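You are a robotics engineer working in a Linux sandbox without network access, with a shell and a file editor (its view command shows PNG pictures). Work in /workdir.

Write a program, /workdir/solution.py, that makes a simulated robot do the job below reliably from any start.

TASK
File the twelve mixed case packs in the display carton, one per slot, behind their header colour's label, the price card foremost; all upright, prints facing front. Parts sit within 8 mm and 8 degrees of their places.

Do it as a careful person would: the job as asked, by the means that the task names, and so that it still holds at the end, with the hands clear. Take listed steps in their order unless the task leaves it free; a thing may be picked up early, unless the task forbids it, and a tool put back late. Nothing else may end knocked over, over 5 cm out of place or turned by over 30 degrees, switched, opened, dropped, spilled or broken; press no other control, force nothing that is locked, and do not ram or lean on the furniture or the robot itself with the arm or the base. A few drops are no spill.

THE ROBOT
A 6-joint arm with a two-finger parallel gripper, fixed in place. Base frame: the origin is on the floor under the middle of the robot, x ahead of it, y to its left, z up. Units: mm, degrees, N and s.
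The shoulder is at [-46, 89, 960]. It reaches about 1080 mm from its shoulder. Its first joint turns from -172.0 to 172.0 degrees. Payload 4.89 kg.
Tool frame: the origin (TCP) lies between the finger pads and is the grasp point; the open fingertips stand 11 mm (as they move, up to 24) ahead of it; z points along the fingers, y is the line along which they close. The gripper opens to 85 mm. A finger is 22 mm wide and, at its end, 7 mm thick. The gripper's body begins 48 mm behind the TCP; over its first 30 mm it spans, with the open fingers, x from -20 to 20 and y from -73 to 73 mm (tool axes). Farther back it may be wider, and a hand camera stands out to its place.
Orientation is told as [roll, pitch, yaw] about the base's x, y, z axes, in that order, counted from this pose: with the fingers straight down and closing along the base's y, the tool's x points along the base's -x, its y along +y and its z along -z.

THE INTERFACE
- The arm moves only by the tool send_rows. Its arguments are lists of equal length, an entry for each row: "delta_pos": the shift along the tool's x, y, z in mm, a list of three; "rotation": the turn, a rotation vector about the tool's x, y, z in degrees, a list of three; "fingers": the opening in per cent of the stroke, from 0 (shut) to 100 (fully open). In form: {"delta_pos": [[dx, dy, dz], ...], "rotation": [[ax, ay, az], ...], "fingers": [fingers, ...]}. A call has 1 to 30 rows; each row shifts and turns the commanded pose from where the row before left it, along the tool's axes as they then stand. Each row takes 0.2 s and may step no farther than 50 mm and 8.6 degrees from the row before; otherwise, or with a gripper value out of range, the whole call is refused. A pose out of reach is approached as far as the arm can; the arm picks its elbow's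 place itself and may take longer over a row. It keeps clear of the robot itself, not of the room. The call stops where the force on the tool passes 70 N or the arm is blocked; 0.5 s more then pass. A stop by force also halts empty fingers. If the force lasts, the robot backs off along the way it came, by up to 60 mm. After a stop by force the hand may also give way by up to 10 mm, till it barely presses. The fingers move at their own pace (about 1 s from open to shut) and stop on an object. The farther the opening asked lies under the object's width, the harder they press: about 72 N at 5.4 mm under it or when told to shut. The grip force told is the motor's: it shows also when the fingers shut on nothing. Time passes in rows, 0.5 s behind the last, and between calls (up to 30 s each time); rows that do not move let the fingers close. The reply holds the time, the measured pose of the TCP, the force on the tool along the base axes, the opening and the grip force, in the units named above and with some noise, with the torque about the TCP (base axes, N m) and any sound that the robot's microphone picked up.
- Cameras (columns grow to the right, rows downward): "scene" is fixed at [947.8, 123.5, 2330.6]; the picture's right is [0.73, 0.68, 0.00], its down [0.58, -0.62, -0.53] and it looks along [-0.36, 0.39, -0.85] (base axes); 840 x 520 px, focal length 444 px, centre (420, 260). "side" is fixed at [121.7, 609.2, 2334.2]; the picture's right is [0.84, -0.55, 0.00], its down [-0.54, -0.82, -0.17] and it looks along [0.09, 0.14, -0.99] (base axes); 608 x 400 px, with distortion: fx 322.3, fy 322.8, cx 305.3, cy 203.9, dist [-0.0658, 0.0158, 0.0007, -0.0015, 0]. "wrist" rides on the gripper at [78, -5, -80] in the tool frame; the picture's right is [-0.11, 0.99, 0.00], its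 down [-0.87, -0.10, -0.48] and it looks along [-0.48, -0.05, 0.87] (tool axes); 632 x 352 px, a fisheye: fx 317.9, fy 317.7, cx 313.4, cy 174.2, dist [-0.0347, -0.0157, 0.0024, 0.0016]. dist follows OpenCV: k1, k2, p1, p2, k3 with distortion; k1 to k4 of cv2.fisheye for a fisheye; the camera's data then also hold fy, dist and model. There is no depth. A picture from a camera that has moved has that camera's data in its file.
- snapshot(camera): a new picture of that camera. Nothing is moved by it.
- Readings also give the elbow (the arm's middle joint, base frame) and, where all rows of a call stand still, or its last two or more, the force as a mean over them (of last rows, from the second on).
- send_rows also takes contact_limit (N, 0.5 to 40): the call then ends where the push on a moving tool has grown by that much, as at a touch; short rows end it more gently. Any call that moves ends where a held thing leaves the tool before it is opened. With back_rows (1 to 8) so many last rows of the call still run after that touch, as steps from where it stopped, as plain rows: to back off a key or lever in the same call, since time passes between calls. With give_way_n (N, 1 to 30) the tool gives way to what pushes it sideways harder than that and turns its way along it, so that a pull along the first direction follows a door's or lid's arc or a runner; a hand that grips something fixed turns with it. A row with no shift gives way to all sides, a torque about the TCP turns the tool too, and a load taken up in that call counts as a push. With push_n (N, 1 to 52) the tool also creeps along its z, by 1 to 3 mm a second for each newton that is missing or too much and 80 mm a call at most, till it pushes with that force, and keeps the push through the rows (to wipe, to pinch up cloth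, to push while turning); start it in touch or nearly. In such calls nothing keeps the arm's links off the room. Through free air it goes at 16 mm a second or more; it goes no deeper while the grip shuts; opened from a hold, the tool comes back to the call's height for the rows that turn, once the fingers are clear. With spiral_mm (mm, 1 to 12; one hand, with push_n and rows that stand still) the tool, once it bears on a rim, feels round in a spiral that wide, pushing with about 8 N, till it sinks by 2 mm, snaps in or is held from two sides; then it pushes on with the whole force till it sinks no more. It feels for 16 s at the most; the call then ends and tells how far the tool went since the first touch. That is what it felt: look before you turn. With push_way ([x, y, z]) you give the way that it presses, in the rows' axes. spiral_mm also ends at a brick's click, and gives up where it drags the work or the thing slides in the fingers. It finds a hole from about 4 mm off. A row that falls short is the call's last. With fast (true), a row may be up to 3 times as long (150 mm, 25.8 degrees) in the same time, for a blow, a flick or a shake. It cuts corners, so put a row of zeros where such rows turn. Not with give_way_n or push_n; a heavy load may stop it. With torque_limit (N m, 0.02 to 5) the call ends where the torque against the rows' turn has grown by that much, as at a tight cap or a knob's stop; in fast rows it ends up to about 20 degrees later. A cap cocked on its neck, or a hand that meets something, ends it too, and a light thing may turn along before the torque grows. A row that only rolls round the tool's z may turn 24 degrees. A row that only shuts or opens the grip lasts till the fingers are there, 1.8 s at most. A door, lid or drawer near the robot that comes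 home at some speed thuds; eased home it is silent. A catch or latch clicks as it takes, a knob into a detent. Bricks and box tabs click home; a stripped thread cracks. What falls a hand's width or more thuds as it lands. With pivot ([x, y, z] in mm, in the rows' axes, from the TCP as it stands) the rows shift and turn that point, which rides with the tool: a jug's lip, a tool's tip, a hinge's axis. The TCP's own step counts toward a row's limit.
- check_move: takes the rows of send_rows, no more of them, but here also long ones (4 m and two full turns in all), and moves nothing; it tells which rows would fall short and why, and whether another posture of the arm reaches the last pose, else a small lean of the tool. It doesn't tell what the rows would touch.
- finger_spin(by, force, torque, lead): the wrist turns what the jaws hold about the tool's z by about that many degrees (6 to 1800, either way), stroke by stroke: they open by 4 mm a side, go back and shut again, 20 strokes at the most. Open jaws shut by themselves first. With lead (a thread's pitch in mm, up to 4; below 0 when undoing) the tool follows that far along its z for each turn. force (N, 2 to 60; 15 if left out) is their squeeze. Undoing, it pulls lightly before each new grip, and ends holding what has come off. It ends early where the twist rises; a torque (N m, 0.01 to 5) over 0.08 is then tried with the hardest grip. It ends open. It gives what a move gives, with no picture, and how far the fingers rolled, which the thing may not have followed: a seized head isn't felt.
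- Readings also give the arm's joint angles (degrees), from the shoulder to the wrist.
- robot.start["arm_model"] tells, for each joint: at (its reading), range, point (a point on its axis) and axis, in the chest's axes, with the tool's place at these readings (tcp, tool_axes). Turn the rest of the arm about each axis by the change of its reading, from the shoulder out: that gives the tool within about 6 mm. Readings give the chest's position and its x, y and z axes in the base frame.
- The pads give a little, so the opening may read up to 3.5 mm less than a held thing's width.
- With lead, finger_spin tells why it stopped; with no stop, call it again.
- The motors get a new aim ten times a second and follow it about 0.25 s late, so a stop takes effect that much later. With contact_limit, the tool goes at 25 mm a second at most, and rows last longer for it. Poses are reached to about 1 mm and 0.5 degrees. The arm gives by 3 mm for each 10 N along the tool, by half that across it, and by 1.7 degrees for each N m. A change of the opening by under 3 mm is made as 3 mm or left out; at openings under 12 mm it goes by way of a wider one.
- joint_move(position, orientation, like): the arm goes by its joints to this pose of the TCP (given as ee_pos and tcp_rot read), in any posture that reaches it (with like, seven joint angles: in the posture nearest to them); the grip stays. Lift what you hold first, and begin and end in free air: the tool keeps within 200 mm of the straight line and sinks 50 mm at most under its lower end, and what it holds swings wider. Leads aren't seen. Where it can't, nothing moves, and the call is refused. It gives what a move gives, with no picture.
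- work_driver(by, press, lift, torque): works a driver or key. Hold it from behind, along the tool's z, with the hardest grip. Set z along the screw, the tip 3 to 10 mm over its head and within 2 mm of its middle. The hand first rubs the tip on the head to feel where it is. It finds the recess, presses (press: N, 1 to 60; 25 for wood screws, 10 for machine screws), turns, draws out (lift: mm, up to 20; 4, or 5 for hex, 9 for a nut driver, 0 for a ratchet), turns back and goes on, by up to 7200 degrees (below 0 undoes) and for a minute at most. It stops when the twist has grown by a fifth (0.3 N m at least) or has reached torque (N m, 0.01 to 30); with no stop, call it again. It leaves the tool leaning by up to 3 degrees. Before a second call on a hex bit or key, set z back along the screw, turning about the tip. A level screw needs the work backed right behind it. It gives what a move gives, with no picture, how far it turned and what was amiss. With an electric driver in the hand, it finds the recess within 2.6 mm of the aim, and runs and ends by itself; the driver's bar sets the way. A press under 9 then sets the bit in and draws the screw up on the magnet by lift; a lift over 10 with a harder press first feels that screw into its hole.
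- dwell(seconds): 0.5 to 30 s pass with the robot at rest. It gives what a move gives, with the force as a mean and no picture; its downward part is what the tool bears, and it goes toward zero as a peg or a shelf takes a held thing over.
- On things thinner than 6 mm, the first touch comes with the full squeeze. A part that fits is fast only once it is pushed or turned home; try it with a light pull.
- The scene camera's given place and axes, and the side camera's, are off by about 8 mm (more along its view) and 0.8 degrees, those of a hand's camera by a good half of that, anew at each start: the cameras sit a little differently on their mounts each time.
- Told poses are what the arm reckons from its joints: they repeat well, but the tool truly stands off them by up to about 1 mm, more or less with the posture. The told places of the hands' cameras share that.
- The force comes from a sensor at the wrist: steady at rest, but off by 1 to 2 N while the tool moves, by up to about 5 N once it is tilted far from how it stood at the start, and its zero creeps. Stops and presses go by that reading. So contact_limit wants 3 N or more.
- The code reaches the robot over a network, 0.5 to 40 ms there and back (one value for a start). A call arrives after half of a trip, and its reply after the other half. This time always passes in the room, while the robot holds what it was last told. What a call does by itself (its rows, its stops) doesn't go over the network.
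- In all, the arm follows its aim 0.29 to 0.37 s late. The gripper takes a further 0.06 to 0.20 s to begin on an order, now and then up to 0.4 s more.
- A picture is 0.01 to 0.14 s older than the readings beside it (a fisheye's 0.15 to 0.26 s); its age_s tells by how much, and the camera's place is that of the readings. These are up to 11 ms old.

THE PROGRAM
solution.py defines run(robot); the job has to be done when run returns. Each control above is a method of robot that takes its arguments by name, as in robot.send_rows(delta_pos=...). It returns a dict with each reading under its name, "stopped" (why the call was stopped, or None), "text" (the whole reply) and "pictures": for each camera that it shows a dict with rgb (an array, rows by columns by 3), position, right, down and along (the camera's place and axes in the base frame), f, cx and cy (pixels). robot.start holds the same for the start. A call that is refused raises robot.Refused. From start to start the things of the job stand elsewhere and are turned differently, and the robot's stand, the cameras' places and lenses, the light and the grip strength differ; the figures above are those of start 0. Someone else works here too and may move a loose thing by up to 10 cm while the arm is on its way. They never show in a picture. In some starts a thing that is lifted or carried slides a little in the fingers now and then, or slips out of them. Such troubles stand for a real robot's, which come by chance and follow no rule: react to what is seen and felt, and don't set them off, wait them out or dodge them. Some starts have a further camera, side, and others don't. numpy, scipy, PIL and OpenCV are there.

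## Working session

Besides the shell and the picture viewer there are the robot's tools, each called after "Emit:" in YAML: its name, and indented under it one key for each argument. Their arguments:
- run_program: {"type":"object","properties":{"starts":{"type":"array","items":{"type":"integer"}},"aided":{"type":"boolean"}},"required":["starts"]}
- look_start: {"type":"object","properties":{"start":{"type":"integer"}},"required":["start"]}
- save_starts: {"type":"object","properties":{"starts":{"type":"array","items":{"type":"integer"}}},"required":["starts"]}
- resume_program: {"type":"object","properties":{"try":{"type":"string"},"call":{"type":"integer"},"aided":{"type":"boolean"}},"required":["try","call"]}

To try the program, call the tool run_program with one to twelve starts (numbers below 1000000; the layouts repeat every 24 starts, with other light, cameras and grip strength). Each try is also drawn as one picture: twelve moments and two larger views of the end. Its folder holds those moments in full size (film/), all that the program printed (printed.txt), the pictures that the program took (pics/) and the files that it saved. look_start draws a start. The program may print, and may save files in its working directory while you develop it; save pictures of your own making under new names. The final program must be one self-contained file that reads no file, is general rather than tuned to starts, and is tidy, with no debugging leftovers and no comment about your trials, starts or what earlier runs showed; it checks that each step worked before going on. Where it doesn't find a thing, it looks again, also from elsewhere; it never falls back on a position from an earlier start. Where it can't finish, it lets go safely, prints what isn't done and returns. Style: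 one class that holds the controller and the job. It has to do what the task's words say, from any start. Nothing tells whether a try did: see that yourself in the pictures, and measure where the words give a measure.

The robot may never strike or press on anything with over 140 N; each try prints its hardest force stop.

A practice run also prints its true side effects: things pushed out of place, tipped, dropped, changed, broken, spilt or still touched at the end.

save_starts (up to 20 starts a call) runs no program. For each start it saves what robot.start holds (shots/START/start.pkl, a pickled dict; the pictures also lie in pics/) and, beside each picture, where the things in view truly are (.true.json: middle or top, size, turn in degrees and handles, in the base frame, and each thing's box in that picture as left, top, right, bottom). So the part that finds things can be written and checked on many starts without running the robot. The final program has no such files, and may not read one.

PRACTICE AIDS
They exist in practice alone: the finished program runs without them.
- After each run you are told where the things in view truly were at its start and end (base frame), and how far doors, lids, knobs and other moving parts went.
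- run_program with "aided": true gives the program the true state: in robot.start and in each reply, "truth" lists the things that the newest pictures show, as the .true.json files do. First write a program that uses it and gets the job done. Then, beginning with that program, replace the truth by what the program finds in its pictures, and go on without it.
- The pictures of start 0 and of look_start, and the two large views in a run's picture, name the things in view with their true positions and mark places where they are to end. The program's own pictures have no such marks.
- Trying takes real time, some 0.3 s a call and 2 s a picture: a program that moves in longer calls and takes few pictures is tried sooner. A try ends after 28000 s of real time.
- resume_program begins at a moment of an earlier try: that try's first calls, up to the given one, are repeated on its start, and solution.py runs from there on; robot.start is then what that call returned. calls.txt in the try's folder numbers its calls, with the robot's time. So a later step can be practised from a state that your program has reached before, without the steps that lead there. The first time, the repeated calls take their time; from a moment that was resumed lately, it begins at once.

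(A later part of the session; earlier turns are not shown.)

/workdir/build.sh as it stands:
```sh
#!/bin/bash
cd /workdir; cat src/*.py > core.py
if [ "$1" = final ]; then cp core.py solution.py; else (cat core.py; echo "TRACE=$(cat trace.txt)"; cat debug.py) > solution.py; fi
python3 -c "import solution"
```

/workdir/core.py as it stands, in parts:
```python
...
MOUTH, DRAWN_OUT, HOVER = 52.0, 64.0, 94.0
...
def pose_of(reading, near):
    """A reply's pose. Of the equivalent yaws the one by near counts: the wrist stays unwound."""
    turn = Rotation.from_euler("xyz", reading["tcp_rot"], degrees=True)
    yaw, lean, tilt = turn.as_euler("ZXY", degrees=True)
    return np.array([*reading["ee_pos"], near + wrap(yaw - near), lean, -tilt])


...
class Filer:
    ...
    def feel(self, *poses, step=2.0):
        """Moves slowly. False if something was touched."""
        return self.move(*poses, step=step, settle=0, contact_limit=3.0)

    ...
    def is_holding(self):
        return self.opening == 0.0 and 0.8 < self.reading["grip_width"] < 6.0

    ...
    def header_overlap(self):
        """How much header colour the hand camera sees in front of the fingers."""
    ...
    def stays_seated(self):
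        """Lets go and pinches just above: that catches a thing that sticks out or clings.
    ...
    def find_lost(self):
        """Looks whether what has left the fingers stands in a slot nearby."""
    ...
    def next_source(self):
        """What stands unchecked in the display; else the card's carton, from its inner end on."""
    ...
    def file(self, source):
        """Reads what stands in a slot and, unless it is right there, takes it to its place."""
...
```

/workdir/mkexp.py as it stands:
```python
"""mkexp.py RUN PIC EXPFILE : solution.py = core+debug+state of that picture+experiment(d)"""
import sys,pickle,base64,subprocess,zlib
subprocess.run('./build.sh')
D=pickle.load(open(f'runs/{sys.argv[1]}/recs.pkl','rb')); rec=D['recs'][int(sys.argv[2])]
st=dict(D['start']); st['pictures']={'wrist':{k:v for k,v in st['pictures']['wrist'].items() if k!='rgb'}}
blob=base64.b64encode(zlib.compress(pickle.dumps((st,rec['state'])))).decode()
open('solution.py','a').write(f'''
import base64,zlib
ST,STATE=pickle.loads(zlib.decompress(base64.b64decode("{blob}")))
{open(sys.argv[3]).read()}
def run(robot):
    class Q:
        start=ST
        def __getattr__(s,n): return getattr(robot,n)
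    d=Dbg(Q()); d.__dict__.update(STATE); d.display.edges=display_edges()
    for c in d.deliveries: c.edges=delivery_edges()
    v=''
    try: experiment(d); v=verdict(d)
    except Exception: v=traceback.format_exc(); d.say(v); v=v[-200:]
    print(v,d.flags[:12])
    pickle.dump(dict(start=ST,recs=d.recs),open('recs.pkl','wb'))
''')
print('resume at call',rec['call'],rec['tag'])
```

```bash
cd /workdir && ./build.sh final && cat solution.py
```

```text
"""Files twelve case packs and the price card in the display carton.

The cartons are loose, so the hand camera measures them anew before every grasp and every
insertion, by fitting a model of their edges to the picture. A carton's frame has its origin
on the counter under its middle, x to the right as seen from its front, and y to its back.
Lengths of the goods are nominal: they are multiplied by the scale that the survey measures.
A tool pose is [x, y, z, yaw, lean, tilt]: lean is across the pads, tilt is along them.
"""
from types import SimpleNamespace

import cv2
import numpy as np
from scipy.optimize import least_squares
from scipy.spatial.transform import Rotation

UP = np.array([0.0, 0.0, 1.0])
FINGERS_DOWN = np.diag([-1.0, 1.0, -1.0])
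STROKE, AJAR = 85.0, 13.0
FINGERTIP, GRIP_DEPTH = 23.5, 36.0
REACH_MARGIN = 10.0
GOOD_FIT, CLEAR_FIT = 0.5, 0.7

FLOOR, RIB_TOP, WALL_TOP, POCKET_TOP = 5.0, 53.0, 57.0, 32.0
PACK = np.array([101.5, 12.0, 234.0])
CARD = np.array([199.0, 3.0, 90.0])
MOUTH, DRAWN_OUT, HOVER = 52.0, 64.0, 94.0
HEADER = (198.0, 226.0)
COLUMNS = (-108.0, 0.0, 108.0)
ROWS = (55.5, 23.5, -8.5, -40.5)
CARD_ROW = -66.0
DELIVERY_SLOTS = (-85.0, -51.0, -17.0, 17.0, 51.0, 85.0)
DELIVERY_ROW, POCKET_ROW = 17.3, -66.3
HUES = {"yellow": (46.0, 66.0), "teal": (172.0, 204.0), "pink": (294.0, 336.0)}


def frame(yaw):
    """Rows: the x, y and z axes of an upright frame turned by yaw."""
    c, s = np.cos(np.radians(yaw)), np.sin(np.radians(yaw))
    return np.array([[c, s, 0.0], [-s, c, 0.0], [0.0, 0.0, 1.0]])


def wrap(angle):
    return (angle + 180.0) % 360.0 - 180.0


def same_place(one, other):
    return np.abs(one - other).max() < 5.0


def tool_axes(pose):
    """Columns: the tool's axes in the base frame."""
    turn = Rotation.from_euler("ZXY", [pose[3], pose[4], -pose[5]], degrees=True)
    return turn.as_matrix() @ FINGERS_DOWN


def pose_of(reading, near):
    """A reply's pose. Of the equivalent yaws the one by near counts: the wrist stays unwound."""
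    turn = Rotation.from_euler("xyz", reading["tcp_rot"], degrees=True)
    yaw, lean, tilt = turn.as_euler("ZXY", degrees=True)
    return np.array([*reading["ee_pos"], near + wrap(yaw - near), lean, -tilt])


def lattice(xs, ys, zs):
    return np.stack(np.meshgrid(xs, ys, zs, indexing="ij"), -1).reshape(-1, 3).astype(float)


def edge_points(strips):
    """Samples the edges of cardboard strips, given as (axis across, from, to, height, spans).

    Returns the points, the directions towards their strips' bright tops, and which strips are thin.
    """
    points, inward, thin = [], [], []
    for axis, low, high, z, spans in strips:
        for offset, sign in ((low, 1.0), (high, -1.0)):
            for start, end in spans if offset is not None else ():
                count = max(1, round((end - start) / (7.0 if axis else 4.0)))
                for along in start + (np.arange(count) + 0.5) * (end - start) / count:
                    points.append([along, offset, z] if axis else [offset, along, z])
                    inward.append(sign * np.eye(3)[axis])
                    thin.append(int(None not in (low, high) and high - low < 4.0))
    return np.array(points), np.array(inward), np.array(thin)


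def footprint(x, y):
    sides, ends = [(3.0 - y, y - 3.0)], [(3.0 - x, x - 3.0)]
    return [(0, -x, None, 0.0, sides), (0, None, x, 0.0, sides), (1, -y, None, 0.0, ends)]


def display_edges():
    bays = [(x - 45.0, x + 45.0) for x in COLUMNS]
    gaps = [(y - 6.0, y + 6.0) for y in ROWS]
    card_gap = [(CARD_ROW - 1.0, CARD_ROW + 1.0)]
    strips = [(0, x - 1.6, x + 1.6, WALL_TOP, [(-72, 72)]) for x in (-162.5, 162.5)]
    strips += [(1, y - 1.6, y + 1.6, WALL_TOP, [(-156, 156)]) for y in (-78.6, 77.6)]
    strips += [(0, x - 1.6, x + 1.6, RIB_TOP + 2.0, gaps) for x in (-54.0, 54.0)]
    strips += [(1, y + 9.6, y + 22.4, RIB_TOP, bays) for y in ROWS[1:]]
    strips += [(1, -61.0, -50.0, RIB_TOP, bays), (1, 65.1, None, RIB_TOP, bays),
               (1, None, -70.9, RIB_TOP, [(-92, 92)]),
               (0, None, -101.2, RIB_TOP, card_gap), (0, 101.2, None, RIB_TOP, card_gap)]
    return edge_points(strips + footprint(163.8, 79.6))


def delivery_edges():
    strips = [(0, x - 1.6, x + 1.6, WALL_TOP, [(-33, 67)]) for x in (-108.0, 108.0)]
    strips += [(1, y - 1.6, y + 1.6, WALL_TOP, [(-105, 105)]) for y in (-36.9, 71.9)]
    strips += [(0, x + 9.4, x + 24.6, RIB_TOP, [(-33, 63)]) for x in DELIVERY_SLOTS[:-1]]
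    strips += [(0, x - 4.6, x + 4.6, RIB_TOP, [(-33, 63)]) for x in (-99.0, 99.0)]
    strips += [(1, y - 1.7, y + 1.7, POCKET_TOP, [(-100, 100)]) for y in (-71.7, -60.9)]
    return edge_points(strips + footprint(109.3, 73.4))


class Filer:
    """The arm's controller and the filing job."""

    def __init__(self, robot):
        self.robot = robot
        self.reading = robot.start
        self.pose = pose_of(robot.start, 0.0)
        self.opening = STROKE
        self.arm = self.arm_lengths(robot.start)
        picture = robot.start["pictures"]["wrist"]
        axes = tool_axes(self.pose)
        self.eye = (picture["position"] - self.pose[:3]) @ axes
        self.squint = np.degrees(np.arcsin(-(picture["along"] @ axes)[0]))
        self.mount_error = np.zeros(6)
        self.bloom = np.array([0.1, 0.3])
        self.scale = 1.0
        self.display = None
        self.deliveries = []
        self.held = None

    # ---------------------------------------------------------------- the arm

    @staticmethod
    def arm_lengths(start):
        model = start["arm_model"]
        point, axis = np.array(model["point"]), np.array(model["axis"])

        def link(a, b):
            return np.linalg.norm(np.cross(point[b] - point[a], axis[1]))

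        hand = (np.array(model["tcp"]) - point[5]) @ axis[6]
        return SimpleNamespace(
            root=point[0] + start["chest position"], length=link(1, 3) + link(3, 4),
            offset=(point[5] - point[0]) @ axis[1], wrist=(point[5] - point[6]) @ axis[5],
            hand=hand)

    def reaches(self, pose):
        fingers = tool_axes(pose)[:, 2]
        wrist = pose[:3] - self.arm.hand * fingers - self.arm.root
        swing = np.arctan2(wrist[1], wrist[0]) - np.arcsin(self.arm.offset / np.hypot(*wrist[:2]))
        normal = np.array([-np.sin(swing), np.cos(swing), 0.0])
        back = np.cross(normal, fingers)
        end = wrist + self.arm.wrist * back / np.linalg.norm(back) - self.arm.offset * normal
        return np.linalg.norm(end) <= self.arm.length - REACH_MARGIN

    def move(self, *poses, step=40.0, settle=3, **limits):
        """Goes through the poses in straight lines. False if the move was stopped."""
        path = [self.pose]
        for goal in poses:
            way = goal - path[-1]
            count = int(max(np.linalg.norm(way[:3]) / step, np.abs(way[3:]).sum() / 8.0)) + 1
            path += list(np.linspace(path[-1], goal, count + 1)[1:])
        path += [path[-1]] * settle
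        rows = list(zip(path, path[1:]))
        return all(self.send(rows[i:i + 30], limits) for i in range(0, len(rows), 30))

    def send(self, rows, limits):
        turns = Rotation.from_matrix([tool_axes(a).T @ tool_axes(b) for a, b in rows])
        self.reading = self.robot.send_rows(
            delta_pos=[((b - a)[:3] @ tool_axes(a)).tolist() for a, b in rows],
            rotation=turns.as_rotvec(degrees=True).tolist(),
            fingers=[100.0 * self.opening / STROKE] * len(rows), **limits)
        self.pose = pose_of(self.reading, rows[len(rows) // 2][0][3])
        return not self.reading["stopped"]

    def feel(self, *poses, step=2.0):
        """Moves slowly. False if something was touched."""
        return self.move(*poses, step=step, settle=0, contact_limit=3.0)

    def sink(self, goal):
        """Moves down so gently that a touch won't shift the held thing. False if it touched.

        The force is noisy at this level, so a touch counts when felt thrice at the same height.
        """
        felt = []
        for limit in np.arange(1.3, 3.0, 0.08):
            if self.move(goal, step=0.7, settle=0, contact_limit=float(limit)):
                return True
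            felt.append(self.pose[2])
            if not self.is_holding() or (len(felt) >= 3 and np.ptp(felt[-3:]) < 1.8):
                break
            self.move(self.shifted(UP * 7.0), self.shifted(UP * 4.0), step=2.0, settle=0)
        return False

    def shifted(self, shift, pose=None):
        return (self.pose if pose is None else pose) + np.r_[shift, 0.0, 0.0, 0.0]

    def trim(self, pose, point=(0.0, 0.0, 0.0)):
        """Corrects what a move left over sideways, for a point given in the tool frame."""
        goal = pose[:3] + tool_axes(pose) @ point
        if np.abs(pose - self.pose)[3:].max() > 0.4:
            self.move(pose, settle=2)
        for _ in range(3):
            miss = (goal - self.pose[:3] - tool_axes(self.pose) @ point) * (1.0 - UP)
            if (np.abs(frame(pose[3]) @ miss)[:2] < [0.45, 0.9]).all():
                break
            self.move(self.shifted(miss), settle=2)

    def set_fingers(self, opening):
        self.opening = opening
        self.move(settle=2)

    def clear_height(self):
        """The TCP's height at which the empty hand passes over standing packs."""
        return self.display.place[2] + (FLOOR + PACK[2]) * self.scale + 42.0

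    def rise(self):
        goal = self.shifted(UP * (self.clear_height() - self.pose[2]))
        if goal[2] > self.pose[2] + 5.0:
            self.move(goal, step=30.0, settle=0)

    def viewpoint(self, eye, target, yaw):
        """A reachable pose over the packs, with the camera near eye and facing the target."""
        eye = np.array(eye, float)
        while True:
            sight = frame(yaw) @ (target - eye)
            tilt = np.degrees(np.arctan2(sight[0], -sight[2])) - self.squint
            pose = np.array([0.0, 0.0, 0.0, yaw, 0.0, np.clip(tilt, -25.0, 30.0)])
            pose[:3] = eye - tool_axes(pose) @ self.eye
            pose[2] = max(pose[2], self.clear_height())
            if self.reaches(pose):
                return pose
            eye[:2] *= 0.99

    # ---------------------------------------------------------------- pictures

    @staticmethod
    def develop(picture):
        """A picture with its colour cast taken out, and its camera's data."""
        rgb = picture["rgb"].astype(np.float32) + 1.0
        sample = rgb[::3, ::3].reshape(-1, 3)
        sample = sample[(sample.min(1) > 70) & (sample.max(1) < 245)]
        gain = np.ones(3, np.float32)
        for limit in (1.4, 1.2):
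            grey = sample[(sample * gain).max(1) < limit * (sample * gain).min(1)]
            if len(grey) > 200:
                gain = np.median(grey.mean(1, keepdims=True) / grey, axis=0)
        rgb = cv2.GaussianBlur(rgb * gain, (0, 0), 0.5)
        axes = Rotation.from_matrix(np.array([picture[k] for k in ("right", "down", "along")]).T)
        return SimpleNamespace(
            rgb=rgb, position=np.array(picture["position"], float), axes=axes.as_matrix(),
            focal=np.array([picture["f"], picture.get("fy", picture["f"])]),
            centre=np.array([picture["cx"], picture["cy"]]),
            fisheye=picture.get("model") == "fisheye", dist=picture.get("dist", np.zeros(5)))

    def look(self):
        """A picture from the hand camera, once the arm has come to rest."""
        for _ in range(4):
            self.reading = self.robot.dwell(seconds=0.5)
            before, self.pose = self.pose, pose_of(self.reading, self.pose[3])
            if np.abs(self.pose - before).max() < 0.25:
                break
        view = self.develop(self.robot.snapshot(camera="wrist")["pictures"]["wrist"])
        view.hand = self.hand_boxes()
        return view

    def camera(self, view):
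        """The camera's place and axes, corrected for its mount."""
        turn = cv2.Rodrigues(np.radians(self.mount_error[3:]))[0]
        return view.position + view.axes @ self.mount_error[:3], view.axes @ turn

    def project(self, view, points):
        position, axes = self.camera(view)
        ray = (points - position) @ axes
        off_axis = np.hypot(ray[..., 0], ray[..., 1]) + 1e-9
        angle = np.minimum(np.arctan2(off_axis, ray[..., 2]), 1.3)
        k = view.dist
        if view.fisheye:
            radius = angle * np.polyval([k[3], k[2], k[1], k[0], 1.0], angle ** 2)
        else:
            radius = np.tan(angle) * np.polyval([k[4], k[1], k[0], 1.0], np.tan(angle) ** 2)
        return ray[..., :2] * (radius / off_axis)[..., None] * view.focal + view.centre

    @staticmethod
    def sample(image, pixels, method=cv2.INTER_LINEAR):
        grid = pixels.reshape(len(pixels), -1, 2).astype(np.float32)
        return cv2.remap(image, grid, None, method).reshape(pixels.shape[:-1] + image.shape[2:])

    @staticmethod
    def in_picture(view, pixels):
        size = np.array(view.rgb.shape[1::-1])
        inside = (pixels > 4).all(-1) & (pixels < size - 5).all(-1)
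        if view.fisheye:
            inside &= np.linalg.norm((pixels - view.centre) / view.focal, axis=-1) < 1.0
        return inside

    @staticmethod
    def hsv(rgb):
        flat = cv2.cvtColor(np.maximum(rgb, 0.0).reshape(-1, 1, 3), cv2.COLOR_RGB2HSV)
        return np.moveaxis(flat.reshape(rgb.shape), -1, 0)

    def is_cardboard(self, rgb):
        """Brown, or so bright that the picture's clipping has bleached it."""
        hue, saturation, value = self.hsv(rgb)
        brown = (np.abs(hue - 37.0) < 16.0) & (saturation > 0.12) & (value > 25)
        bleached = (value > 232) & ((np.abs(hue - 50.0) < 25.0) | (saturation < 0.12))
        return (brown | bleached) & (saturation < 0.72)

    def has_colour(self, rgb, colour):
        hue, saturation, value = self.hsv(rgb)
        low, high = HUES[colour]
        vivid = (saturation > (0.6 if colour == "yellow" else 0.5)) & (value > 50)
        return (hue > low) & (hue < high) & vivid

    # ---------------------------------------------------------------- cartons

    @staticmethod
    def new_carton(name, edges, place, pack_slots, card_row):
        """A carton at place [x, y, z, yaw]; its packs' slots are listed in working order."""
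        carton = SimpleNamespace(name=name, edges=edges, place=np.array(place, float))
        layout = [(x, y, turn, PACK) for x, y, turn in pack_slots] + [(0.0, card_row, 0.0, CARD)]
        carton.slots = [SimpleNamespace(carton=carton, x=x, y=y, turn=turn, size=size, kind=None,
                                        full=False, checked=False, parked=False)
                        for x, y, turn, size in layout]
        *carton.packs, carton.card = carton.slots
        carton.card.kind = "card"
        return carton

    def on_carton(self, carton, points):
        return carton.place[:3] + self.scale * np.asarray(points, float) @ frame(carton.place[3])

    @staticmethod
    def slot_yaw(slot):
        return slot.carton.place[3] + slot.turn

    def in_slot(self, slot, points=(0.0, 0.0, 0.0)):
< truncated lines 338-610 >
...t(view, face))[seen if seen.any() else ~seen]

    def read_pack(self, slot, attempt):
        """Looks at a pack's free side: the print is coloured, the back is grey."""
        distance = (175.0, 210.0, 150.0)[attempt]
        if slot.carton is self.display:
            side, eye, turn = 1.0, [slot.x, slot.y - distance, 345.0], 0.0
        else:
            side = np.sign(slot.carton.packs[0].x)
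            eye, turn = [slot.x + distance * side, -115.0 + 30.0 * attempt, 345.0], 50.0 * side
        view = self.view_of(slot.carton, eye, [slot.x, slot.y, 130.0], turn)
        colour, rgb = self.header_colour([view], slot), self.face_colours(view, slot, 28, 90, 165)
        printed = np.mean((self.hsv(rgb)[1] > 0.14) & ~self.is_cardboard(rgb))
        if colour is None or (attempt < 2 and 0.3 < printed < 0.6):
            return None
        return colour, 0.0 if (printed > 0.45) == (side > 0) else 180.0

    def read_card(self, slot, attempt):
        """Looks for the card's red heading, from the front and at last from behind."""
        side = np.sign(slot.carton.packs[0].x)
        eye, turn = (([0, -280, 320], 0), ([40 * side, -230, 340], 0),
                     ([220 * side, 0, 340], 90 * side))[attempt]
        view = self.view_of(slot.carton, eye, [0.0, -20.0, CARD[2]], turn)
        hue, saturation, _ = self.hsv(self.face_colours(view, slot, 96, 56, 88))
        if np.mean((np.abs(wrap(hue)) < 16.0) & (saturation > 0.35)) < 0.2:
            return None
        return "card", 180.0 if turn else 0.0

    def inspect(self, slot):
        """The kind of thing in a slot and by how much it is turned in it, or None."""
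        self.opening = STROKE
        for attempt in range(3):
            if attempt == 1:
                self.find_carton(slot.carton)
            seen = (self.read_card if slot is slot.carton.card else self.read_pack)(slot, attempt)
            if seen is not None:
                return seen
        return None

    # ---------------------------------------------------------------- handling

    def is_holding(self):
        return self.opening == 0.0 and 0.8 < self.reading["grip_width"] < 6.0

    def grasp(self, slot):
        """Takes what stands in the slot. False if that failed or the carton has been moved."""
        depth = min(GRIP_DEPTH, (slot.size[2] - MOUTH - 5.0) * self.scale)
        for aside in (0.0, 2.5, -2.5, 5.0, -5.0):
            self.opening = 34.0 * self.scale - 7.0
            view = self.view_of(slot.carton, [slot.x, slot.y - 80.0, 350.0],
                                [slot.x, slot.y + 10.0, WALL_TOP])
            if not self.locate(view, slot.carton):
                self.find_carton(slot.carton)
                return False
            top = self.in_slot(slot, [0.0, aside, slot.size[2]])
            pose = np.r_[top + UP * (FINGERTIP - depth), self.slot_yaw(slot), 0.0, 0.0]
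            lift = UP * DRAWN_OUT * self.scale
            while pose[5] < 25.0 and not self.reaches(self.shifted(lift, pose)):
                pose += [0.0, 0.0, 0.1, 0.0, 0.0, 1.0]
            if self.straddle(pose, depth) and self.close_on(slot):
                return True
            self.rise()
        return False

    def straddle(self, pose, depth):
        """Brings the fingers down over a top edge. False if they land on something.

        Only their thin ends fit between packs that lean together, so they narrow on the way.
        """
        above, astride = (self.shifted(UP * (depth + gap), pose) for gap in (7.0, -5.5))
        self.move(self.shifted(UP * (self.clear_height() - pose[2]), pose), settle=0)
        if not self.move(above, contact_limit=4.0):
            return False
        self.trim(above)
        self.feel(astride, step=1.5)
        self.set_fingers(AJAR)
        return self.move(pose, step=2.5, settle=1, contact_limit=3.5)

    def close_on(self, slot):
        """Shuts the fingers and notes how the thing sits in them."""
        foot = (self.in_slot(slot) - self.pose[:3]) @ tool_axes(self.pose) * [1.0, 0.0, 1.0]
        tilt = self.pose[5]
        self.set_fingers(0.0)
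        if self.is_holding():
            slot.full = False
            self.held = SimpleNamespace(size=slot.size, foot=foot, tilt=tilt,
                                        axes=tool_axes([0.0, 0.0, 0.0, 0.0, 0.0, tilt]))
        else:
            self.set_fingers(self.reading["grip_width"] + AJAR)
        return self.held is not None

    def held_foot(self):
        return self.pose[:3] + tool_axes(self.pose) @ self.held.foot

    def foot_height(self):
        return (self.held_foot()[2] - self.display.place[2]) / self.scale - FLOOR

    def holding_pose(self, point, height, yaw, tilt=0.0):
        """The pose with the held thing's foot over a point; it slants only as reach demands."""
        foot = np.r_[point[:2], self.display.place[2] + (FLOOR + height) * self.scale]
        along, across, _ = frame(yaw) @ foot
        outward = np.sign([across, 0.0] if abs(across) > abs(along) else [0.0, along])
        for slant in np.arange(0.0, 20.0, 0.5):
            pose = np.r_[foot, yaw, [0.0, self.held.tilt + tilt] + slant * outward]
            pose[:3] -= tool_axes(pose) @ self.held.foot
            if self.reaches(pose):
                break
        return pose

    @staticmethod
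    def travel_height(slot):
        """How high the foot passes from or to a slot, with room for a slide in the fingers."""
        if slot is slot.carton.card:
            return PACK[2] + 36.0
        return CARD[2] + 40.0 if slot.carton.card.full else HOVER

    def route(self, source, target, turn):
        """The poses up to the target's carton: the card goes over the packs, a pack in front."""
        ends = [self.held_foot(), self.in_slot(target)]
        start = self.holding_pose(ends[0], self.travel_height(source), self.pose[3])
        if source is not source.carton.card:
            back = frame(self.display.place[3])[1]
            corners = [self.in_slot(slot, lattice([-51, 51], [-12, 12], 0))
                       for slot in source.carton.packs + target.carton.packs if slot.full]
            lane = min([end @ back for end in ends]
                       + [(corner @ back).min() - 72.0 * self.scale for corner in corners])
            fronts = [-frame(slot.carton.place[3])[1] for slot in (source, target)]
            ends = [end + front * (lane - end @ back) / (front @ back)
                    for end, front in zip(ends, fronts)]
        height = max(self.travel_height(source), self.travel_height(target))
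        return [start, self.holding_pose(ends[0], height, self.pose[3]),
                self.holding_pose(ends[1], height, self.slot_yaw(target) + turn)]

    def header_overlap(self):
        """How much header colour the hand camera sees in front of the fingers."""
        view = self.look()
        sides = lattice(11.0, np.arange(-8.0, 8.1, 0.5), np.arange(FINGERTIP - GRIP_DEPTH, 14.0))
        points = self.pose[:3] + sides @ tool_axes(self.pose).T
        hue, saturation, value = self.hsv(self.sample(view.rgb, self.project(view, points)))
        header = np.any([(hue > low) & (hue < high) for low, high in HUES.values()], axis=0)
        return np.mean(header * np.maximum(saturation * value - 10.0, 0.0))

    def draw_out(self):
        """Lifts the held thing out. A pack that slides to the fingertips is set down again."""
        seated, overlap = self.pose, self.header_overlap()
        self.move(self.shifted(UP * DRAWN_OUT * self.scale), step=15.0, settle=0)
        if not self.is_holding():
            return False
        if self.held.size is CARD or self.header_overlap() > 0.15 * overlap:
            return True
        self.feel(seated)
        return not self.stays_seated()

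    def carry(self, source, target, turn):
        """Brings the held thing over the target, looking at its carton before going in."""
        for _ in range(3):
            if not (self.is_holding() and self.move(*self.route(source, target, turn))):
                return False
            expected = target.carton.place.copy()
            self.locate(self.look(), target.carton)
            if same_place(target.carton.place, expected):
                break
        way_in = [self.holding_pose(self.in_slot(target), height, self.slot_yaw(target) + turn)
                  for height in (self.travel_height(target), HOVER)]
        return self.is_holding() and self.move(*way_in, step=25.0)

    def lower(self, slot, turn, along, skew, slide):
        """Lowers the held thing till it touches. At the mouth, one corner is raised by skew."""
        self.locate(self.look(), slot.carton, CLEAR_FIT)
        yaw = self.slot_yaw(slot) + turn

        def at(height, raised=0.0):
            tilt = 2.0 * raised / slot.size[0]
            point = self.in_slot(slot) + (along - tilt * slide) * frame(yaw)[0]
            return self.holding_pose(point, min(height, HOVER), yaw, np.degrees(tilt))

        near, inside = at(MOUTH + slide + 9.0, skew), at(MOUTH + slide - 11.0, skew)
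        if self.is_holding() and self.move(at(HOVER, skew)) and self.sink(near):
            self.trim(near, self.held.foot)
            offset = self.pose - near
            if self.sink(inside + offset) and self.sink(at(MOUTH - 17.0) + offset):
                self.feel(at(-4.0) + offset)
        return self.foot_height()

    def insert(self, slot, turn):
        """Seats the held thing. Where it lands on the rim, skewed touches tell on which end."""
        along, way, last, slide = 0.0, 0.0, 0.0, 0.0
        for skew in [0.0] + [2.7, -2.7] * 8:
            height = self.lower(slot, turn, along, skew, slide)
            if not self.is_holding():
                break
            if self.stays_seated():
                return True
            before, way, last = way, np.sign((height - last) * skew), height
            along = np.clip(along + way * (1.0 if way == -before else 2.0), -10.0, 10.0)
            slide = max(0.0, height - MOUTH)
            self.move(self.shifted(UP * 8.0),
                      self.holding_pose(self.held_foot(), HOVER, self.pose[3]), step=8.0)
        return False

    def stays_seated(self):
        """Lets go and pinches just above: that catches a thing that sticks out or clings.

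        It can't have slid by more than the grip's depth, so any higher it is on the rim.
        """
        height = max(0.0, self.foot_height()) * self.scale
        if height >= GRIP_DEPTH:
            return False
        self.set_fingers(AJAR + 3.0)
        self.move(self.shifted(UP * (GRIP_DEPTH + 6.0 - height)), step=15.0, settle=0)
        self.set_fingers(0.0)
        return not self.is_holding()

    def release(self):
        self.set_fingers(AJAR + 3.0)
        self.held = None
        self.rise()

    def find_lost(self):
        """Looks whether what has left the fingers stands in a slot nearby."""
        foot, size = self.held_foot(), self.held.size
        self.release()

        def distance(slot):
            return np.hypot(*(self.in_slot(slot) - foot)[:2])

        for slot in sorted(self.slots(), key=distance):
            if slot.size is size and not slot.full and distance(slot) < 80.0 and self.inspect(slot):
                slot.full = True
                return

    def transfer(self, source, target, turn):
        """Brings the held thing to the target, or else back."""
        if not self.draw_out():
            return self.find_lost()
        for start, end, angle in ((source, target, turn), (target, source, 0.0)):
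            if self.carry(start, end, angle) and self.insert(end, angle):
                end.full = True
                return self.release()
            if not self.is_holding():
                return self.find_lost()
        raise RuntimeError("the held thing goes into neither slot")

    # ---------------------------------------------------------------- the job

    def card_waits(self):
        return any(carton.card.full for carton in self.deliveries)

    def next_source(self):
        """What stands unchecked in the display; else the card's carton, from its inner end on."""
        for slot in self.display.slots:
            if slot.full and not slot.checked and not (slot.parked and self.card_waits()):
                return slot
        for carton in sorted(self.deliveries, key=lambda carton: not carton.card.full):
            waiting = [slot for slot in carton.packs if slot.full]
            if carton.card.full and len(waiting) <= 2:
                return carton.card
            if waiting:
                return waiting[0]
        return None

    def target_for(self, source, kind):
        """The rearmost free slot of that kind, or another to park in while the card waits.

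        Packs in the front rows would leave the hand no room to put the card in.
        """
        column = [slot for slot in self.display.slots if slot.kind == kind]
        free = [slot for slot in column if slot is source or not slot.full]
        if not free:
            raise RuntimeError(f"no {kind} slot is free")
        blocked = free[0].y in ROWS[2:] or any(slot.full and slot.parked for slot in column)
        if blocked and self.card_waits():
            free = [slot for slot in self.display.packs if slot is source or not slot.full]
        free[0].parked = free[0].kind != kind
        return free[0]

    def file(self, source):
        """Reads what stands in a slot and, unless it is right there, takes it to its place."""
        seen = self.inspect(source)
        if seen is None:
            source.full = False
            return
        kind, turn = seen
        target = self.target_for(source, kind)
        if target is source and not turn:
            source.checked = not source.parked
        elif self.grasp(source):
            self.transfer(source, target, turn)

    def withdraw(self):
        """Sets down what may still be held, and takes the hand up and away from the goods."""
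        if self.held is not None:
            self.feel(self.shifted(-UP * (self.foot_height() + FLOOR) * self.scale))
            self.release()
        self.move(self.shifted([*(-0.12 * self.pose[:2]), 60.0]))

    def report(self):
        if not self.deliveries:
            print("Not done: nothing was filed.")
            return
        missing = ["the price card" if slot is self.display.card else f"a {slot.kind} pack"
                   for slot in self.display.slots if not slot.checked]
        print(f"Not filed: {', '.join(missing)}." if missing else "Everything is filed.")

    def run(self):
        try:
            self.survey()
            for _ in range(60):
                source = self.next_source()
                if source is None:
                    break
                self.file(source)
        except (RuntimeError, self.robot.Refused) as error:
            print(f"Stopped early: {error}.")
        self.withdraw()
        self.report()


def run(robot):
    Filer(robot).run()
```

```bash
cd /workdir && sed -n 336,612p solution.py
```

```text
    def in_slot(self, slot, points=(0.0, 0.0, 0.0)):
        """Places points of a thing (along, across, up from the middle of its foot) in a slot."""
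        foot = self.on_carton(slot.carton, [slot.x, slot.y, FLOOR])
        return foot + self.scale * np.asarray(points, float) @ frame(self.slot_yaw(slot))

    def slots(self):
        return [slot for carton in [self.display, *self.deliveries] for slot in carton.slots]

    def visible(self, view, points, ignore=None):
        """Which points are in the picture and hidden neither by goods nor by the fingers."""
        boxes = [(self.in_slot(slot, UP * slot.size[2] / 2), frame(self.slot_yaw(slot)),
                  self.scale * slot.size / 2 + [0.0, 0.015 * slot.size[2], 0.0])
                 for slot in self.slots() if slot.full and slot is not ignore]
        boxes += view.hand
        eye = self.camera(view)[0]
        seen = self.in_picture(view, self.project(view, points))
        for middle, axes, half in boxes:
            start, way = (points - middle) @ axes.T, (eye - points) @ axes.T + 1e-9
            near, far = (-half - start) / way, (half - start) / way
            enter, leave = np.minimum(near, far).max(1), np.maximum(near, far).min(1)
            seen &= np.maximum(enter, 0.0) >= np.minimum(leave, 1.0)
        return seen

    def visible_edges(self, view, carton):
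        points, inward, _ = carton.edges
        places = self.on_carton(carton, points)
        outside = ((places - self.camera(view)[0]) @ frame(carton.place[3]).T * inward).sum(1)
        return self.visible(view, places) & ((points[:, 2] > 0.0) | (outside > 30.0))

    def hand_boxes(self):
        """The fingers and what they hold, each as (middle, axes, half size)."""
        axes, gap = tool_axes(self.pose).T, self.reading["grip_width"] / 2
        tip = FINGERTIP - 12.5 * (2 * gap / STROKE) ** 2
        boxes = [(self.pose[:3] + np.array([0.0, side * (gap + half[1]), tip - back]) @ axes, axes,
                  np.array(half)) for side in (-1, 1)
                 for back, half in ((19.0, [12.0, 6.0, 20.0]), (65.0, [20.0, 20.0, 33.0]))]
        if self.held is not None:
            half = self.scale * self.held.size / 2
            own = self.held.axes @ axes
            boxes.append((self.pose[:3] + self.held.foot @ axes + half[2] * own[2], own, half))
        return boxes

    def match_edges(self, view, carton, width):
        """Finds the carton's edges within width pixels of where its place puts them."""
        seen = self.visible_edges(view, carton)
        if seen.sum() < 20:
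            return None
        points, inward, thin = (part[seen] for part in carton.edges)
        pixels, ahead, inside = (self.project(view, self.on_carton(carton, points + shift))
                                 for shift in (0.0, np.cross(UP, inward), inward))
        along = (ahead - pixels) / np.linalg.norm(ahead - pixels, axis=1, keepdims=True)
        normal = along[:, ::-1] * [-1.0, 1.0]
        normal *= np.sign((normal * (inside - pixels)).sum(1, keepdims=True))
        offsets = np.arange(-width - 1.0, width + 1.01, 0.25)
        line = pixels[:, None] + offsets[:, None] * normal[:, None]
        profile = sum(self.sample(view.rgb, line + k * along[:, None], cv2.INTER_CUBIC)
                      for k in (-1.0, 0.0, 1.0)) / 3.0
        light = profile @ [0.35, 0.6, 0.05]
        slope = light[:, 4:] - light[:, :-4]
        before, peak, after = slope[:, :-2], slope[:, 1:-1], slope[:, 2:]
        merit = peak * (peak > before) * (peak >= after) * self.is_cardboard(profile[:, 6:])
        merit *= np.exp(-0.5 * (offsets[3:-3] / width) ** 2)
        best = np.arange(len(points)), merit.argmax(1)
        bend = np.minimum((before - 2 * peak + after)[best], -1e-6)
        shift = offsets[3:-3][best[1]] + 0.125 * (before - after)[best] / bend
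        found = merit[best] > 6.0
        return SimpleNamespace(view=view, carton=carton, points=points[found], normal=normal[found],
                               pixels=(pixels + shift[:, None] * normal)[found],
                               thin=thin[found], found=found, crosswise=inward[:, 0] != 0)

    def misfit(self, match):
        """In pixels, less the bloom by which blur widens a bright strip."""
        pixels = self.project(match.view, self.on_carton(match.carton, match.points))
        return ((pixels - match.pixels) * match.normal).sum(1) - self.bloom[match.thin]

    def fit_carton(self, view, carton, free=(0, 1, 3)):
        """Pulls the carton's place onto the picture. Returns the share of edges that agree."""
        free = list(free)
        for width in (4.0, 2.5, 1.5):
            match = self.match_edges(view, carton, width)
            if match is None:
                return 0.0
            start = carton.place[free]

            def residuals(change):
                carton.place[free] = start + change
                return np.r_[self.misfit(match), 0.05 * change]

            residuals(least_squares(residuals, np.zeros(len(free)), loss="cauchy",
                                    f_scale=width / 4.0, max_nfev=15).x)
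        agree = np.zeros(len(match.found))
        agree[match.found] = np.abs(self.misfit(match)) < 0.7
        shares = [agree[kind].sum() / (kind.sum() + 4.0)
                  for kind in (match.crosswise, ~match.crosswise)]
        return float(np.sqrt(shares[0] * shares[1]))

    def search_carton(self, view, carton, radius, turn, heights=(0.0,)):
        """Tries all places around the present one and keeps the one that fits best."""
        cell, origin = 2.5, carton.place.copy()
        points, inward, _ = carton.edges
        seen = self.visible_edges(view, carton)
        chosen = np.flatnonzero(seen if seen.sum() > 60 and len(heights) == 1 else seen | True)
        chosen = chosen[::1 + len(chosen) // 200]
        points, inward = points[chosen], inward[chosen]
        across = np.abs(inward).argmax(1)
        weights = 1.0 / (np.bincount(across, minlength=2)[across] + 20.0)
        levels = np.where(points[:, 2] > POCKET_TOP, (RIB_TOP + WALL_TOP) / 2, points[:, 2])
        cells = np.round(points[:, :2] / cell).astype(int)
        border, half = np.abs(cells).max(0) + 1, int(radius / cell)
        xs, ys = (cell * np.arange(-half - b, half + b + 1) for b in border)
        bright = np.sqrt(view.rgb[..., 0]) * self.is_cardboard(view.rgb)
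        guesses = []
        for height in heights:
            for yaw in np.arange(-turn, turn + 1.0, 2.5):
                carton.place = origin + [0.0, 0.0, height, yaw]
                slopes = {}
                for level in set(levels):
                    plane = lattice(xs, ys, level).reshape(len(xs), len(ys), 3)
                    top = self.sample(bright, self.project(view, self.on_carton(carton, plane)))
                    slopes[level] = np.tanh(np.gradient(cv2.GaussianBlur(top, (0, 0), 0.7)))
                score = np.zeros((2 * half + 1,) * 2, np.float32)
                for (i, j), level, axis, weight in zip(cells + border, levels, across,
                                                       weights * inward.sum(1)):
                    score += float(weight) * slopes[level][axis, i:i + len(score), j:j + len(score)]
                for _ in range(3):
                    i, j = np.unravel_index(score.argmax(), score.shape)
                    middle = self.on_carton(carton, [cell * (i - half), cell * (j - half), 0.0])
                    guesses.append((score[i, j], np.r_[middle, carton.place[3]]))
                    score[max(i - 2, 0):i + 3, max(j - 2, 0):j + 3] = -np.inf
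        guesses.sort(key=lambda guess: -guess[0])
        fits = []
        for carton.place in [origin.copy()] + [place for _, place in guesses[:10]]:
            quality = self.fit_carton(view, carton, (0, 1, 3) if len(heights) == 1 else range(4))
            fits.append((quality + 0.1 * same_place(carton.place, origin), quality, carton.place))
        _, quality, place = max(fits, key=lambda fit: fit[0])
        carton.place = place if quality >= GOOD_FIT else origin
        return quality

    def locate(self, view, carton, least=GOOD_FIT):
        """Updates the carton's place from a picture. True if it is seen where it was expected."""
        before = carton.place.copy()
        if self.search_carton(view, carton, 160.0, 40.0) < least:
            carton.place = before
            return False
        return same_place(carton.place, before)

    # ---------------------------------------------------------------- survey

    def likely_bearing(self):
        """The direction, within reach, in which the fixed cameras see all header colours."""
        bearings = np.arange(-180.0, 180.0)
        rays = np.array([frame(bearing)[0] for bearing in bearings])
        ring = rays[:, None] * np.arange(450.0, 980.0, 4.0)[:, None] + UP * self.arm.root[2]
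        votes = np.zeros(len(bearings))
        for name, picture in self.robot.start["pictures"].items():
            if name != "wrist":
                view = self.develop(picture)
                blur = 40.0 * view.focal[0] / np.linalg.norm(view.position - self.arm.root)
                mix = np.min([cv2.GaussianBlur(np.float32(self.has_colour(view.rgb, colour)),
                                               (0, 0), blur) for colour in HUES], axis=0)
                votes += self.sample(mix, self.project(view, ring)).sum(1)
        window = np.exp(-0.5 * (wrap(bearings[:, None] - bearings) / 40.0) ** 2)
        return bearings[(np.sqrt(votes) @ window).argmax()]

    def find_display(self):
        """Looks down from high above, in the likeliest direction first."""
        height = max(self.pose[2], self.arm.root[2] + 200.0)
        self.move(self.shifted(UP * (height - self.pose[2])), settle=0)
        first = self.likely_bearing()
        for swing, radius in ((0, 580), (-25, 580), (25, 580), (0, 680), (-55, 520), (55, 520)):
            bearing = np.clip(first + swing, -150.0, 150.0)
            outward = frame(bearing)[0]
            start = np.degrees(np.arctan2(self.pose[1], self.pose[0]))
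            arc = [np.r_[radius * frame(b)[0] + UP * height, b, 0.0, 24.0 - self.squint]
                   for b in np.linspace(start, bearing, 2 + int(abs(bearing - start) / 30.0))[1:]]
            self.move(*arc)
            place = np.r_[(radius + 160.0) * outward + UP * (height - 410.0), bearing - 90.0]
            self.display = self.new_carton("display carton", display_edges(), place,
                                           [(x, y, 0.0) for y in ROWS for x in COLUMNS], CARD_ROW)
            heights = np.arange(-75.0, 76.0, 25.0)
            if self.search_carton(self.look(), self.display, 280.0, 45.0, heights) >= GOOD_FIT:
                return
        raise RuntimeError("the display carton was not found")

    def view_of(self, carton, eye, target, turn=0.0):
        """Looks at a carton; eye and target are in its frame, turn counts from straight on."""
        eye, target = self.on_carton(carton, [eye, target])
        if not self.move(self.viewpoint(eye, target, carton.place[3] + 90.0 + turn), settle=1):
            raise RuntimeError("the arm was stopped on its way to a viewpoint")
        return self.look()

    def calibrate(self):
        """Finds the camera's mounting error, the counter's height and the scale of the goods."""
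        display, views, matches = self.display, [], []
        for eye, turn in (([0, -40, 340], 0), ([-130, -30, 350], -90), ([-170, -190, 320], -40),
                          ([130, -30, 350], 90), ([170, -190, 320], 40), ([0, -290, 310], 0)):
            view = self.view_of(display, eye, [0.0, 10.0, WALL_TOP], turn)
            if self.search_carton(view, display, 60.0, 5.0, (-20.0, 0.0, 20.0)) >= GOOD_FIT:
                views.append(view)
                matches.append(self.match_edges(view, display, 1.5))
        if len(views) < 5:
            return None
        for width in (2.0, 1.5, 1.5):
            start = np.r_[self.mount_error, display.place, 100.0 * self.scale, self.bloom]

            def residuals(change):
                values = start + change
                self.mount_error, display.place = values[:6], values[6:10]
                self.scale, self.bloom = values[10] / 100.0, values[11:]
                prior = self.mount_error / [5.0, 5.0, 10.0, 0.5, 0.5, 0.5]
                return np.concatenate([prior] + [self.misfit(match) for match in matches])

            residuals(least_squares(residuals, 0.0 * start, loss="soft_l1", f_scale=0.3).x)
            worst = max(np.median(np.abs(self.misfit(match))) for match in matches)
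            if worst > 0.8:
                return None
            matches = [self.match_edges(view, display, width) for view in views]
        return views

    def colour_shares(self, views, points, ignore=None):
        """For each header colour, the share of the visible points that show it."""
        rgb = np.concatenate([self.sample(view.rgb, self.project(view, points))
                              [self.visible(view, points, ignore)] for view in views])
        return {c: self.has_colour(rgb, c).mean() if len(rgb) else 0.0 for c in HUES}

    def read_labels(self, views):
        """Gives each column the colour of the label on the display's front."""
        for x in COLUMNS:
            label = lattice(x + np.arange(-40.0, 41.0, 4.0), -80.0, np.arange(12.0, 46.0, 3.0))
            shares = self.colour_shares(views[-1:], self.on_carton(self.display, label))
            for slot in self.display.packs:
                if slot.x == x:
                    slot.kind = max(shares, key=shares.get)
        return {slot.kind for slot in self.display.packs} == set(HUES)

    def find_carton(self, carton):
        """Looks for a carton from above, till two pictures agree on its place."""
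        for x, y, z in 2 * ((-95, -70, 370), (95, -70, 370), (-130, -150, 400), (130, -150, 400)):
            if self.locate(self.view_of(carton, [x, y, z], [x, 0.0, WALL_TOP]), carton):
                return
        raise RuntimeError(f"the {carton.name} was not found")

    def survey(self):
        for _ in range(3):
            self.mount_error, self.scale = np.zeros(6), 1.0
            self.find_display()
            views = self.calibrate()
            if views and self.read_labels(views):
                break
        else:
            raise RuntimeError("the display carton could not be measured")
        for side in (-1.0, 1.0):
            place = np.r_[self.on_carton(self.display, [310.0 * side, 0, 0]), self.display.place[3]]
            slots = [(side * x, DELIVERY_ROW, 90.0) for x in DELIVERY_SLOTS]
            carton = self.new_carton("delivery carton", delivery_edges(), place, slots, POCKET_ROW)
            for slot in carton.slots:
                slot.full = True
            self.deliveries.append(carton)
            self.find_carton(carton)
            carton.card.full = self.inspect(carton.card) is not None

    # ---------------------------------------------------------------- reading the goods

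    def header_colour(self, views, slot):
        header = lattice(np.arange(-42.0, 43.0, 3.0), 0.0, np.arange(*HEADER, 2.0))
        shares = self.colour_shares(views, self.in_slot(slot, header), slot)
        colour = max(shares, key=shares.get)
        return colour if shares[colour] > 0.4 else None

    def face_colours(self, view, slot, half_width, low, high):
        face = self.in_slot(slot, lattice(np.arange(-half_width, half_width, 2.0), 0.0,
                                          np.arange(low, high, 2.0)))
        seen = self.visible(view, face, slot)
        return self.sample(view.rgb, self.project(view, face))[seen if seen.any() else ~seen]

    def read_pack(self, slot, attempt):
```

```bash
cd /workdir && ls runs | tail -20; cat x3.py; sed -n 140,156p runs/032_start30000/calls.txt | cut -c1-200; grep -n "pic \|OVERLAP\|DRAW\|grip" runs/036_start30000/log.txt | sed -n 1,80p
```

```text
030_start248
031_start247
032_start30000
032_start30026
032_start30052
032_start30078
032_start30104
032_start30130
032_start30156
032_start30182
032_start30208
032_start30234
032_start30260
032_start30286
033_start30000
034_start30000
036_start18
036_start19
036_start30000
036_start30286
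def experiment(d):
    d.reading=d.robot.dwell(seconds=.5); d.pose=pose_of(d.reading,d.pose[3])
    d.file(d.next_source()); d.file(d.next_source()); print('card checked',d.display.card.checked)
140 242.0 s dwell
141 242.0 s snapshot
142 244.8 s send_rows
143 245.8 s dwell
144 245.8 s snapshot
145 247.3 s send_rows
146 249.0 s send_rows
147 251.4 s send_rows
148 252.8 s send_rows
149 256.1 s send_rows
150 257.9 s send_rows
151 259.5 s send_rows
152 262.0 s send_rows
153 263.4 s send_rows
154 266.9 s send_rows
155 267.9 s dwell
156 267.9 s snapshot
4:#4 pic 0 survey>find_display
7:#7 pic 1 survey>calibrate>calibrate
10:#10 pic 2 survey>calibrate>calibrate
13:#13 pic 3 survey>calibrate>calibrate
16:#16 pic 4 survey>calibrate>calibrate
19:#19 pic 5 survey>calibrate>calibrate
22:#22 pic 6 survey>calibrate>calibrate
29:#26 pic 7 survey>find_carton
32:#29 pic 8 survey>find_carton
35:#32 pic 9 survey>inspect>inspect>read_card
38:#36 pic 10 survey>inspect>inspect>find_carton
41:#40 pic 11 survey>inspect>inspect>read_card
44:#43 pic 12 survey>inspect>inspect>read_card
48:#46 pic 13 survey>find_carton
51:#50 pic 14 survey>find_carton
54:#53 pic 15 survey>inspect>inspect>read_card
58:#56 pic 16 file>inspect>inspect>read_pack
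63:#59 pic 17 file>grasp
72:   grip 1.9 84.9 tilt 0
73:#67 pic 18 file>grasp>close_on
76:#69 pic 19 file>transfer>draw_out>draw_out>header_overlap>header_overlap
78:   OVERLAP 13.63
80:#72 pic 20 file>transfer>draw_out>draw_out>header_overlap>header_overlap
82:   OVERLAP 14.83
83:   DRAW True
85:#75 pic 21 file>transfer>carry
90:#78 pic 22 file>transfer>insert>lower>lower
110:#95 pic 23 file>inspect>inspect>read_pack
115:#98 pic 24 file>inspect>inspect>read_pack
120:#101 pic 25 file>grasp
128:   grip 1.9 85.2 tilt 0
129:#108 pic 26 file>grasp>close_on
132:#110 pic 27 file>transfer>draw_out>draw_out>header_overlap>header_overlap
134:   OVERLAP 18.2
136:#113 pic 28 file>transfer>draw_out>draw_out>header_overlap>header_overlap
138:   OVERLAP 21.6
139:   DRAW True
141:#116 pic 29 file>transfer>carry
146:#119 pic 30 file>transfer>insert>lower>lower
169:#139 pic 31 file>inspect>inspect>read_pack
174:#142 pic 32 file>inspect>inspect>read_pack
179:#145 pic 33 file>grasp
187:   grip 1.9 85.1 tilt 0
188:#152 pic 34 file>grasp>close_on
191:#154 pic 35 file>transfer>draw_out>draw_out>header_overlap>header_overlap
193:   OVERLAP 4.9
195:#157 pic 36 file>transfer>draw_out>draw_out>header_overlap>header_overlap
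197:   OVERLAP 5.56
198:   DRAW True
200:#160 pic 37 file>transfer>carry
205:#163 pic 38 file>transfer>insert>lower>lower
222:#177 pic 39 file>inspect>inspect>read_pack
227:#180 pic 40 file>inspect>inspect>read_pack
232:#183 pic 41 file>grasp
240:   grip 1.9 84.7 tilt 0
241:#190 pic 42 file>grasp>close_on
244:#192 pic 43 file>transfer>draw_out>draw_out>header_overlap>header_overlap
246:   OVERLAP 5.59
248:#196 pic 44 file>transfer>draw_out>draw_out>header_overlap>header_overlap
250:   OVERLAP 5.59
251:   DRAW True
253:#199 pic 45 file>transfer>carry
258:#203 pic 46 file>transfer>insert>lower>lower
272:#215 pic 47 file>transfer>insert>lower>lower
299:#240 pic 48 file>transfer>insert>lower>lower
315:#254 pic 49 file>transfer>insert>lower>lower
331:#268 pic 50 file>transfer>insert>lower>lower
357:#291 pic 51 file>inspect>inspect>read_pack
362:#294 pic 52 file>inspect>inspect>read_card
366:#298 pic 53 file>grasp
375:   grip 2.7 86.7 tilt 0
376:#306 pic 54 file>grasp>close_on
379:#308 pic 55 file>transfer>draw_out>draw_out>header_overlap>header_overlap
381:   OVERLAP 0.0
383:   DRAW True
385:#312 pic 56 file>transfer>carry
390:#315 pic 57 file>transfer>insert>lower>lower
408:#330 pic 58 file>inspect>inspect>read_card
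412:#333 pic 59 file>inspect>inspect>read_pack
417:#336 pic 60 file>grasp
```

```bash
cd /workdir && cat > x3.py <<'EOF'
def experiment(d):
    seated=d.pose.copy()
    d.reading=d.robot.start; d.pose=pose_of(d.reading,d.pose[3])
    seated=np.r_[d.pose[:2],d.pose[2]-DRAWN_OUT*d.scale,d.pose[3:]]
    ov=d.header_overlap(); print('overlap',ov,'holding',d.is_holding())
    if ov<=0.15*4.9:
        d.feel(seated); r=d.stays_seated(); print('seated',r)
        if r: d.find_lost()
    for _ in range(2): d.file(d.next_source())
    print([ (s.kind,s.full,s.checked) for s in d.display.slots if s.full])
EOF
python3 mkexp.py 036_start30000 34 x3.py
```

```text
resume at call 152 file>grasp>close_on
```

Emit:
resume_program:
  try: "032_start30000"
  call: 151
  aided: true

```text
start 30000: the program ran to its end; ended at 361 s after 63 calls; force stops 0; side effects: none; picture: runs/037_start30000/film.png
truly, at the start (base frame, mm): yellow-topped case pack middle [175.0, 787.0, 874.0], turned 63.0 degrees; teal-topped case pack middle [205.0, 772.0, 874.0], turned 63.0 degrees; pink-topped case pack middle [236.0, 757.0, 874.0], turned 63.0 degrees; pink-topped case pack middle [266.0, 742.0, 874.0], turned 63.0 degrees; yellow-topped case pack middle [326.0, 711.0, 874.0], turned 63.0 degrees; teal-topped case pack middle [296.0, 727.0, 874.0], turned 63.0 degrees; pink-topped case pack middle [715.0, 286.0, 874.0], turned -125.0 degrees; yellow-topped case pack middle [771.0, 247.0, 874.0], turned -125.0 degrees; teal-topped case pack middle [660.0, 325.0, 874.0], turned -125.0 degrees; yellow-topped case pack middle [632.0, 344.0, 874.0], turned -125.0 degrees; teal-topped case pack middle [744.0, 266.0, 874.0], turned -125.0 degrees; pink-topped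 case pack middle [688.0, 305.0, 874.0], turned -125.0 degrees; price card middle [651.0, 229.0, 802.0], turned -35.0 degrees; delivery carton middle [240.0, 735.0, 780.0], turned -27.0 degrees; display carton middle [468.0, 514.0, 780.0], turned -36.0 degrees; bare phone case middle [445.0, 820.0, 758.0], turned -53.0 degrees
truly, at the end (base frame, mm): yellow-topped case pack middle [175.0, 787.0, 874.0], turned 63.0 degrees; teal-topped case pack middle [205.0, 772.0, 874.0], turned 63.0 degrees; pink-topped case pack middle [236.0, 757.0, 874.0], turned 63.0 degrees; pink-topped case pack middle [266.0, 742.0, 874.0], turned 63.0 degrees; yellow-topped case pack middle [326.0, 711.0, 874.0], turned 63.0 degrees; teal-topped case pack middle [296.0, 727.0, 874.0], turned 63.0 degrees; pink-topped case pack middle [502.0, 559.0, 874.0], turned -36.0 degrees; yellow-topped case pack middle [767.0, 245.0, 874.0], turned -128.0 degrees; teal-topped case pack middle [590.0, 499.0, 874.0], turned -36.0 degrees; yellow-topped case pack middle [413.0, 621.0, 874.0], turned -36.0 degrees; teal-topped case pack middle [741.0, 265.0, 874.0], turned -128.0 degrees; pink-topped case pack middle [689.0, 305.0, 874.0], turned -128.0 degrees; price card middle [647.0, 231.0, 802.0], turned -38.0 degrees; display carton middle [468.0, 514.0, 780.0], turned -36.0 degrees; packed phone case middle [657.0, 667.0, 758.0], turned -44.0 degrees; empty yellow-topped sleeve middle [551.0, 756.0, 754.0]
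overlap 0.0 holding True
seated False
[('yellow', True, True), ('pink', True, False), ('teal', True, True)]
VERDICT BAD 3 worst 4.2 [('yello', 290, 99, 1), ('teal-', 473, 99, 1), ('pink-', 331, 99, 1), ('pink-', 298, 99, 1)] ['cling#4', 'held#7', 'held#10', 'text#21', 'LOST#21']
```

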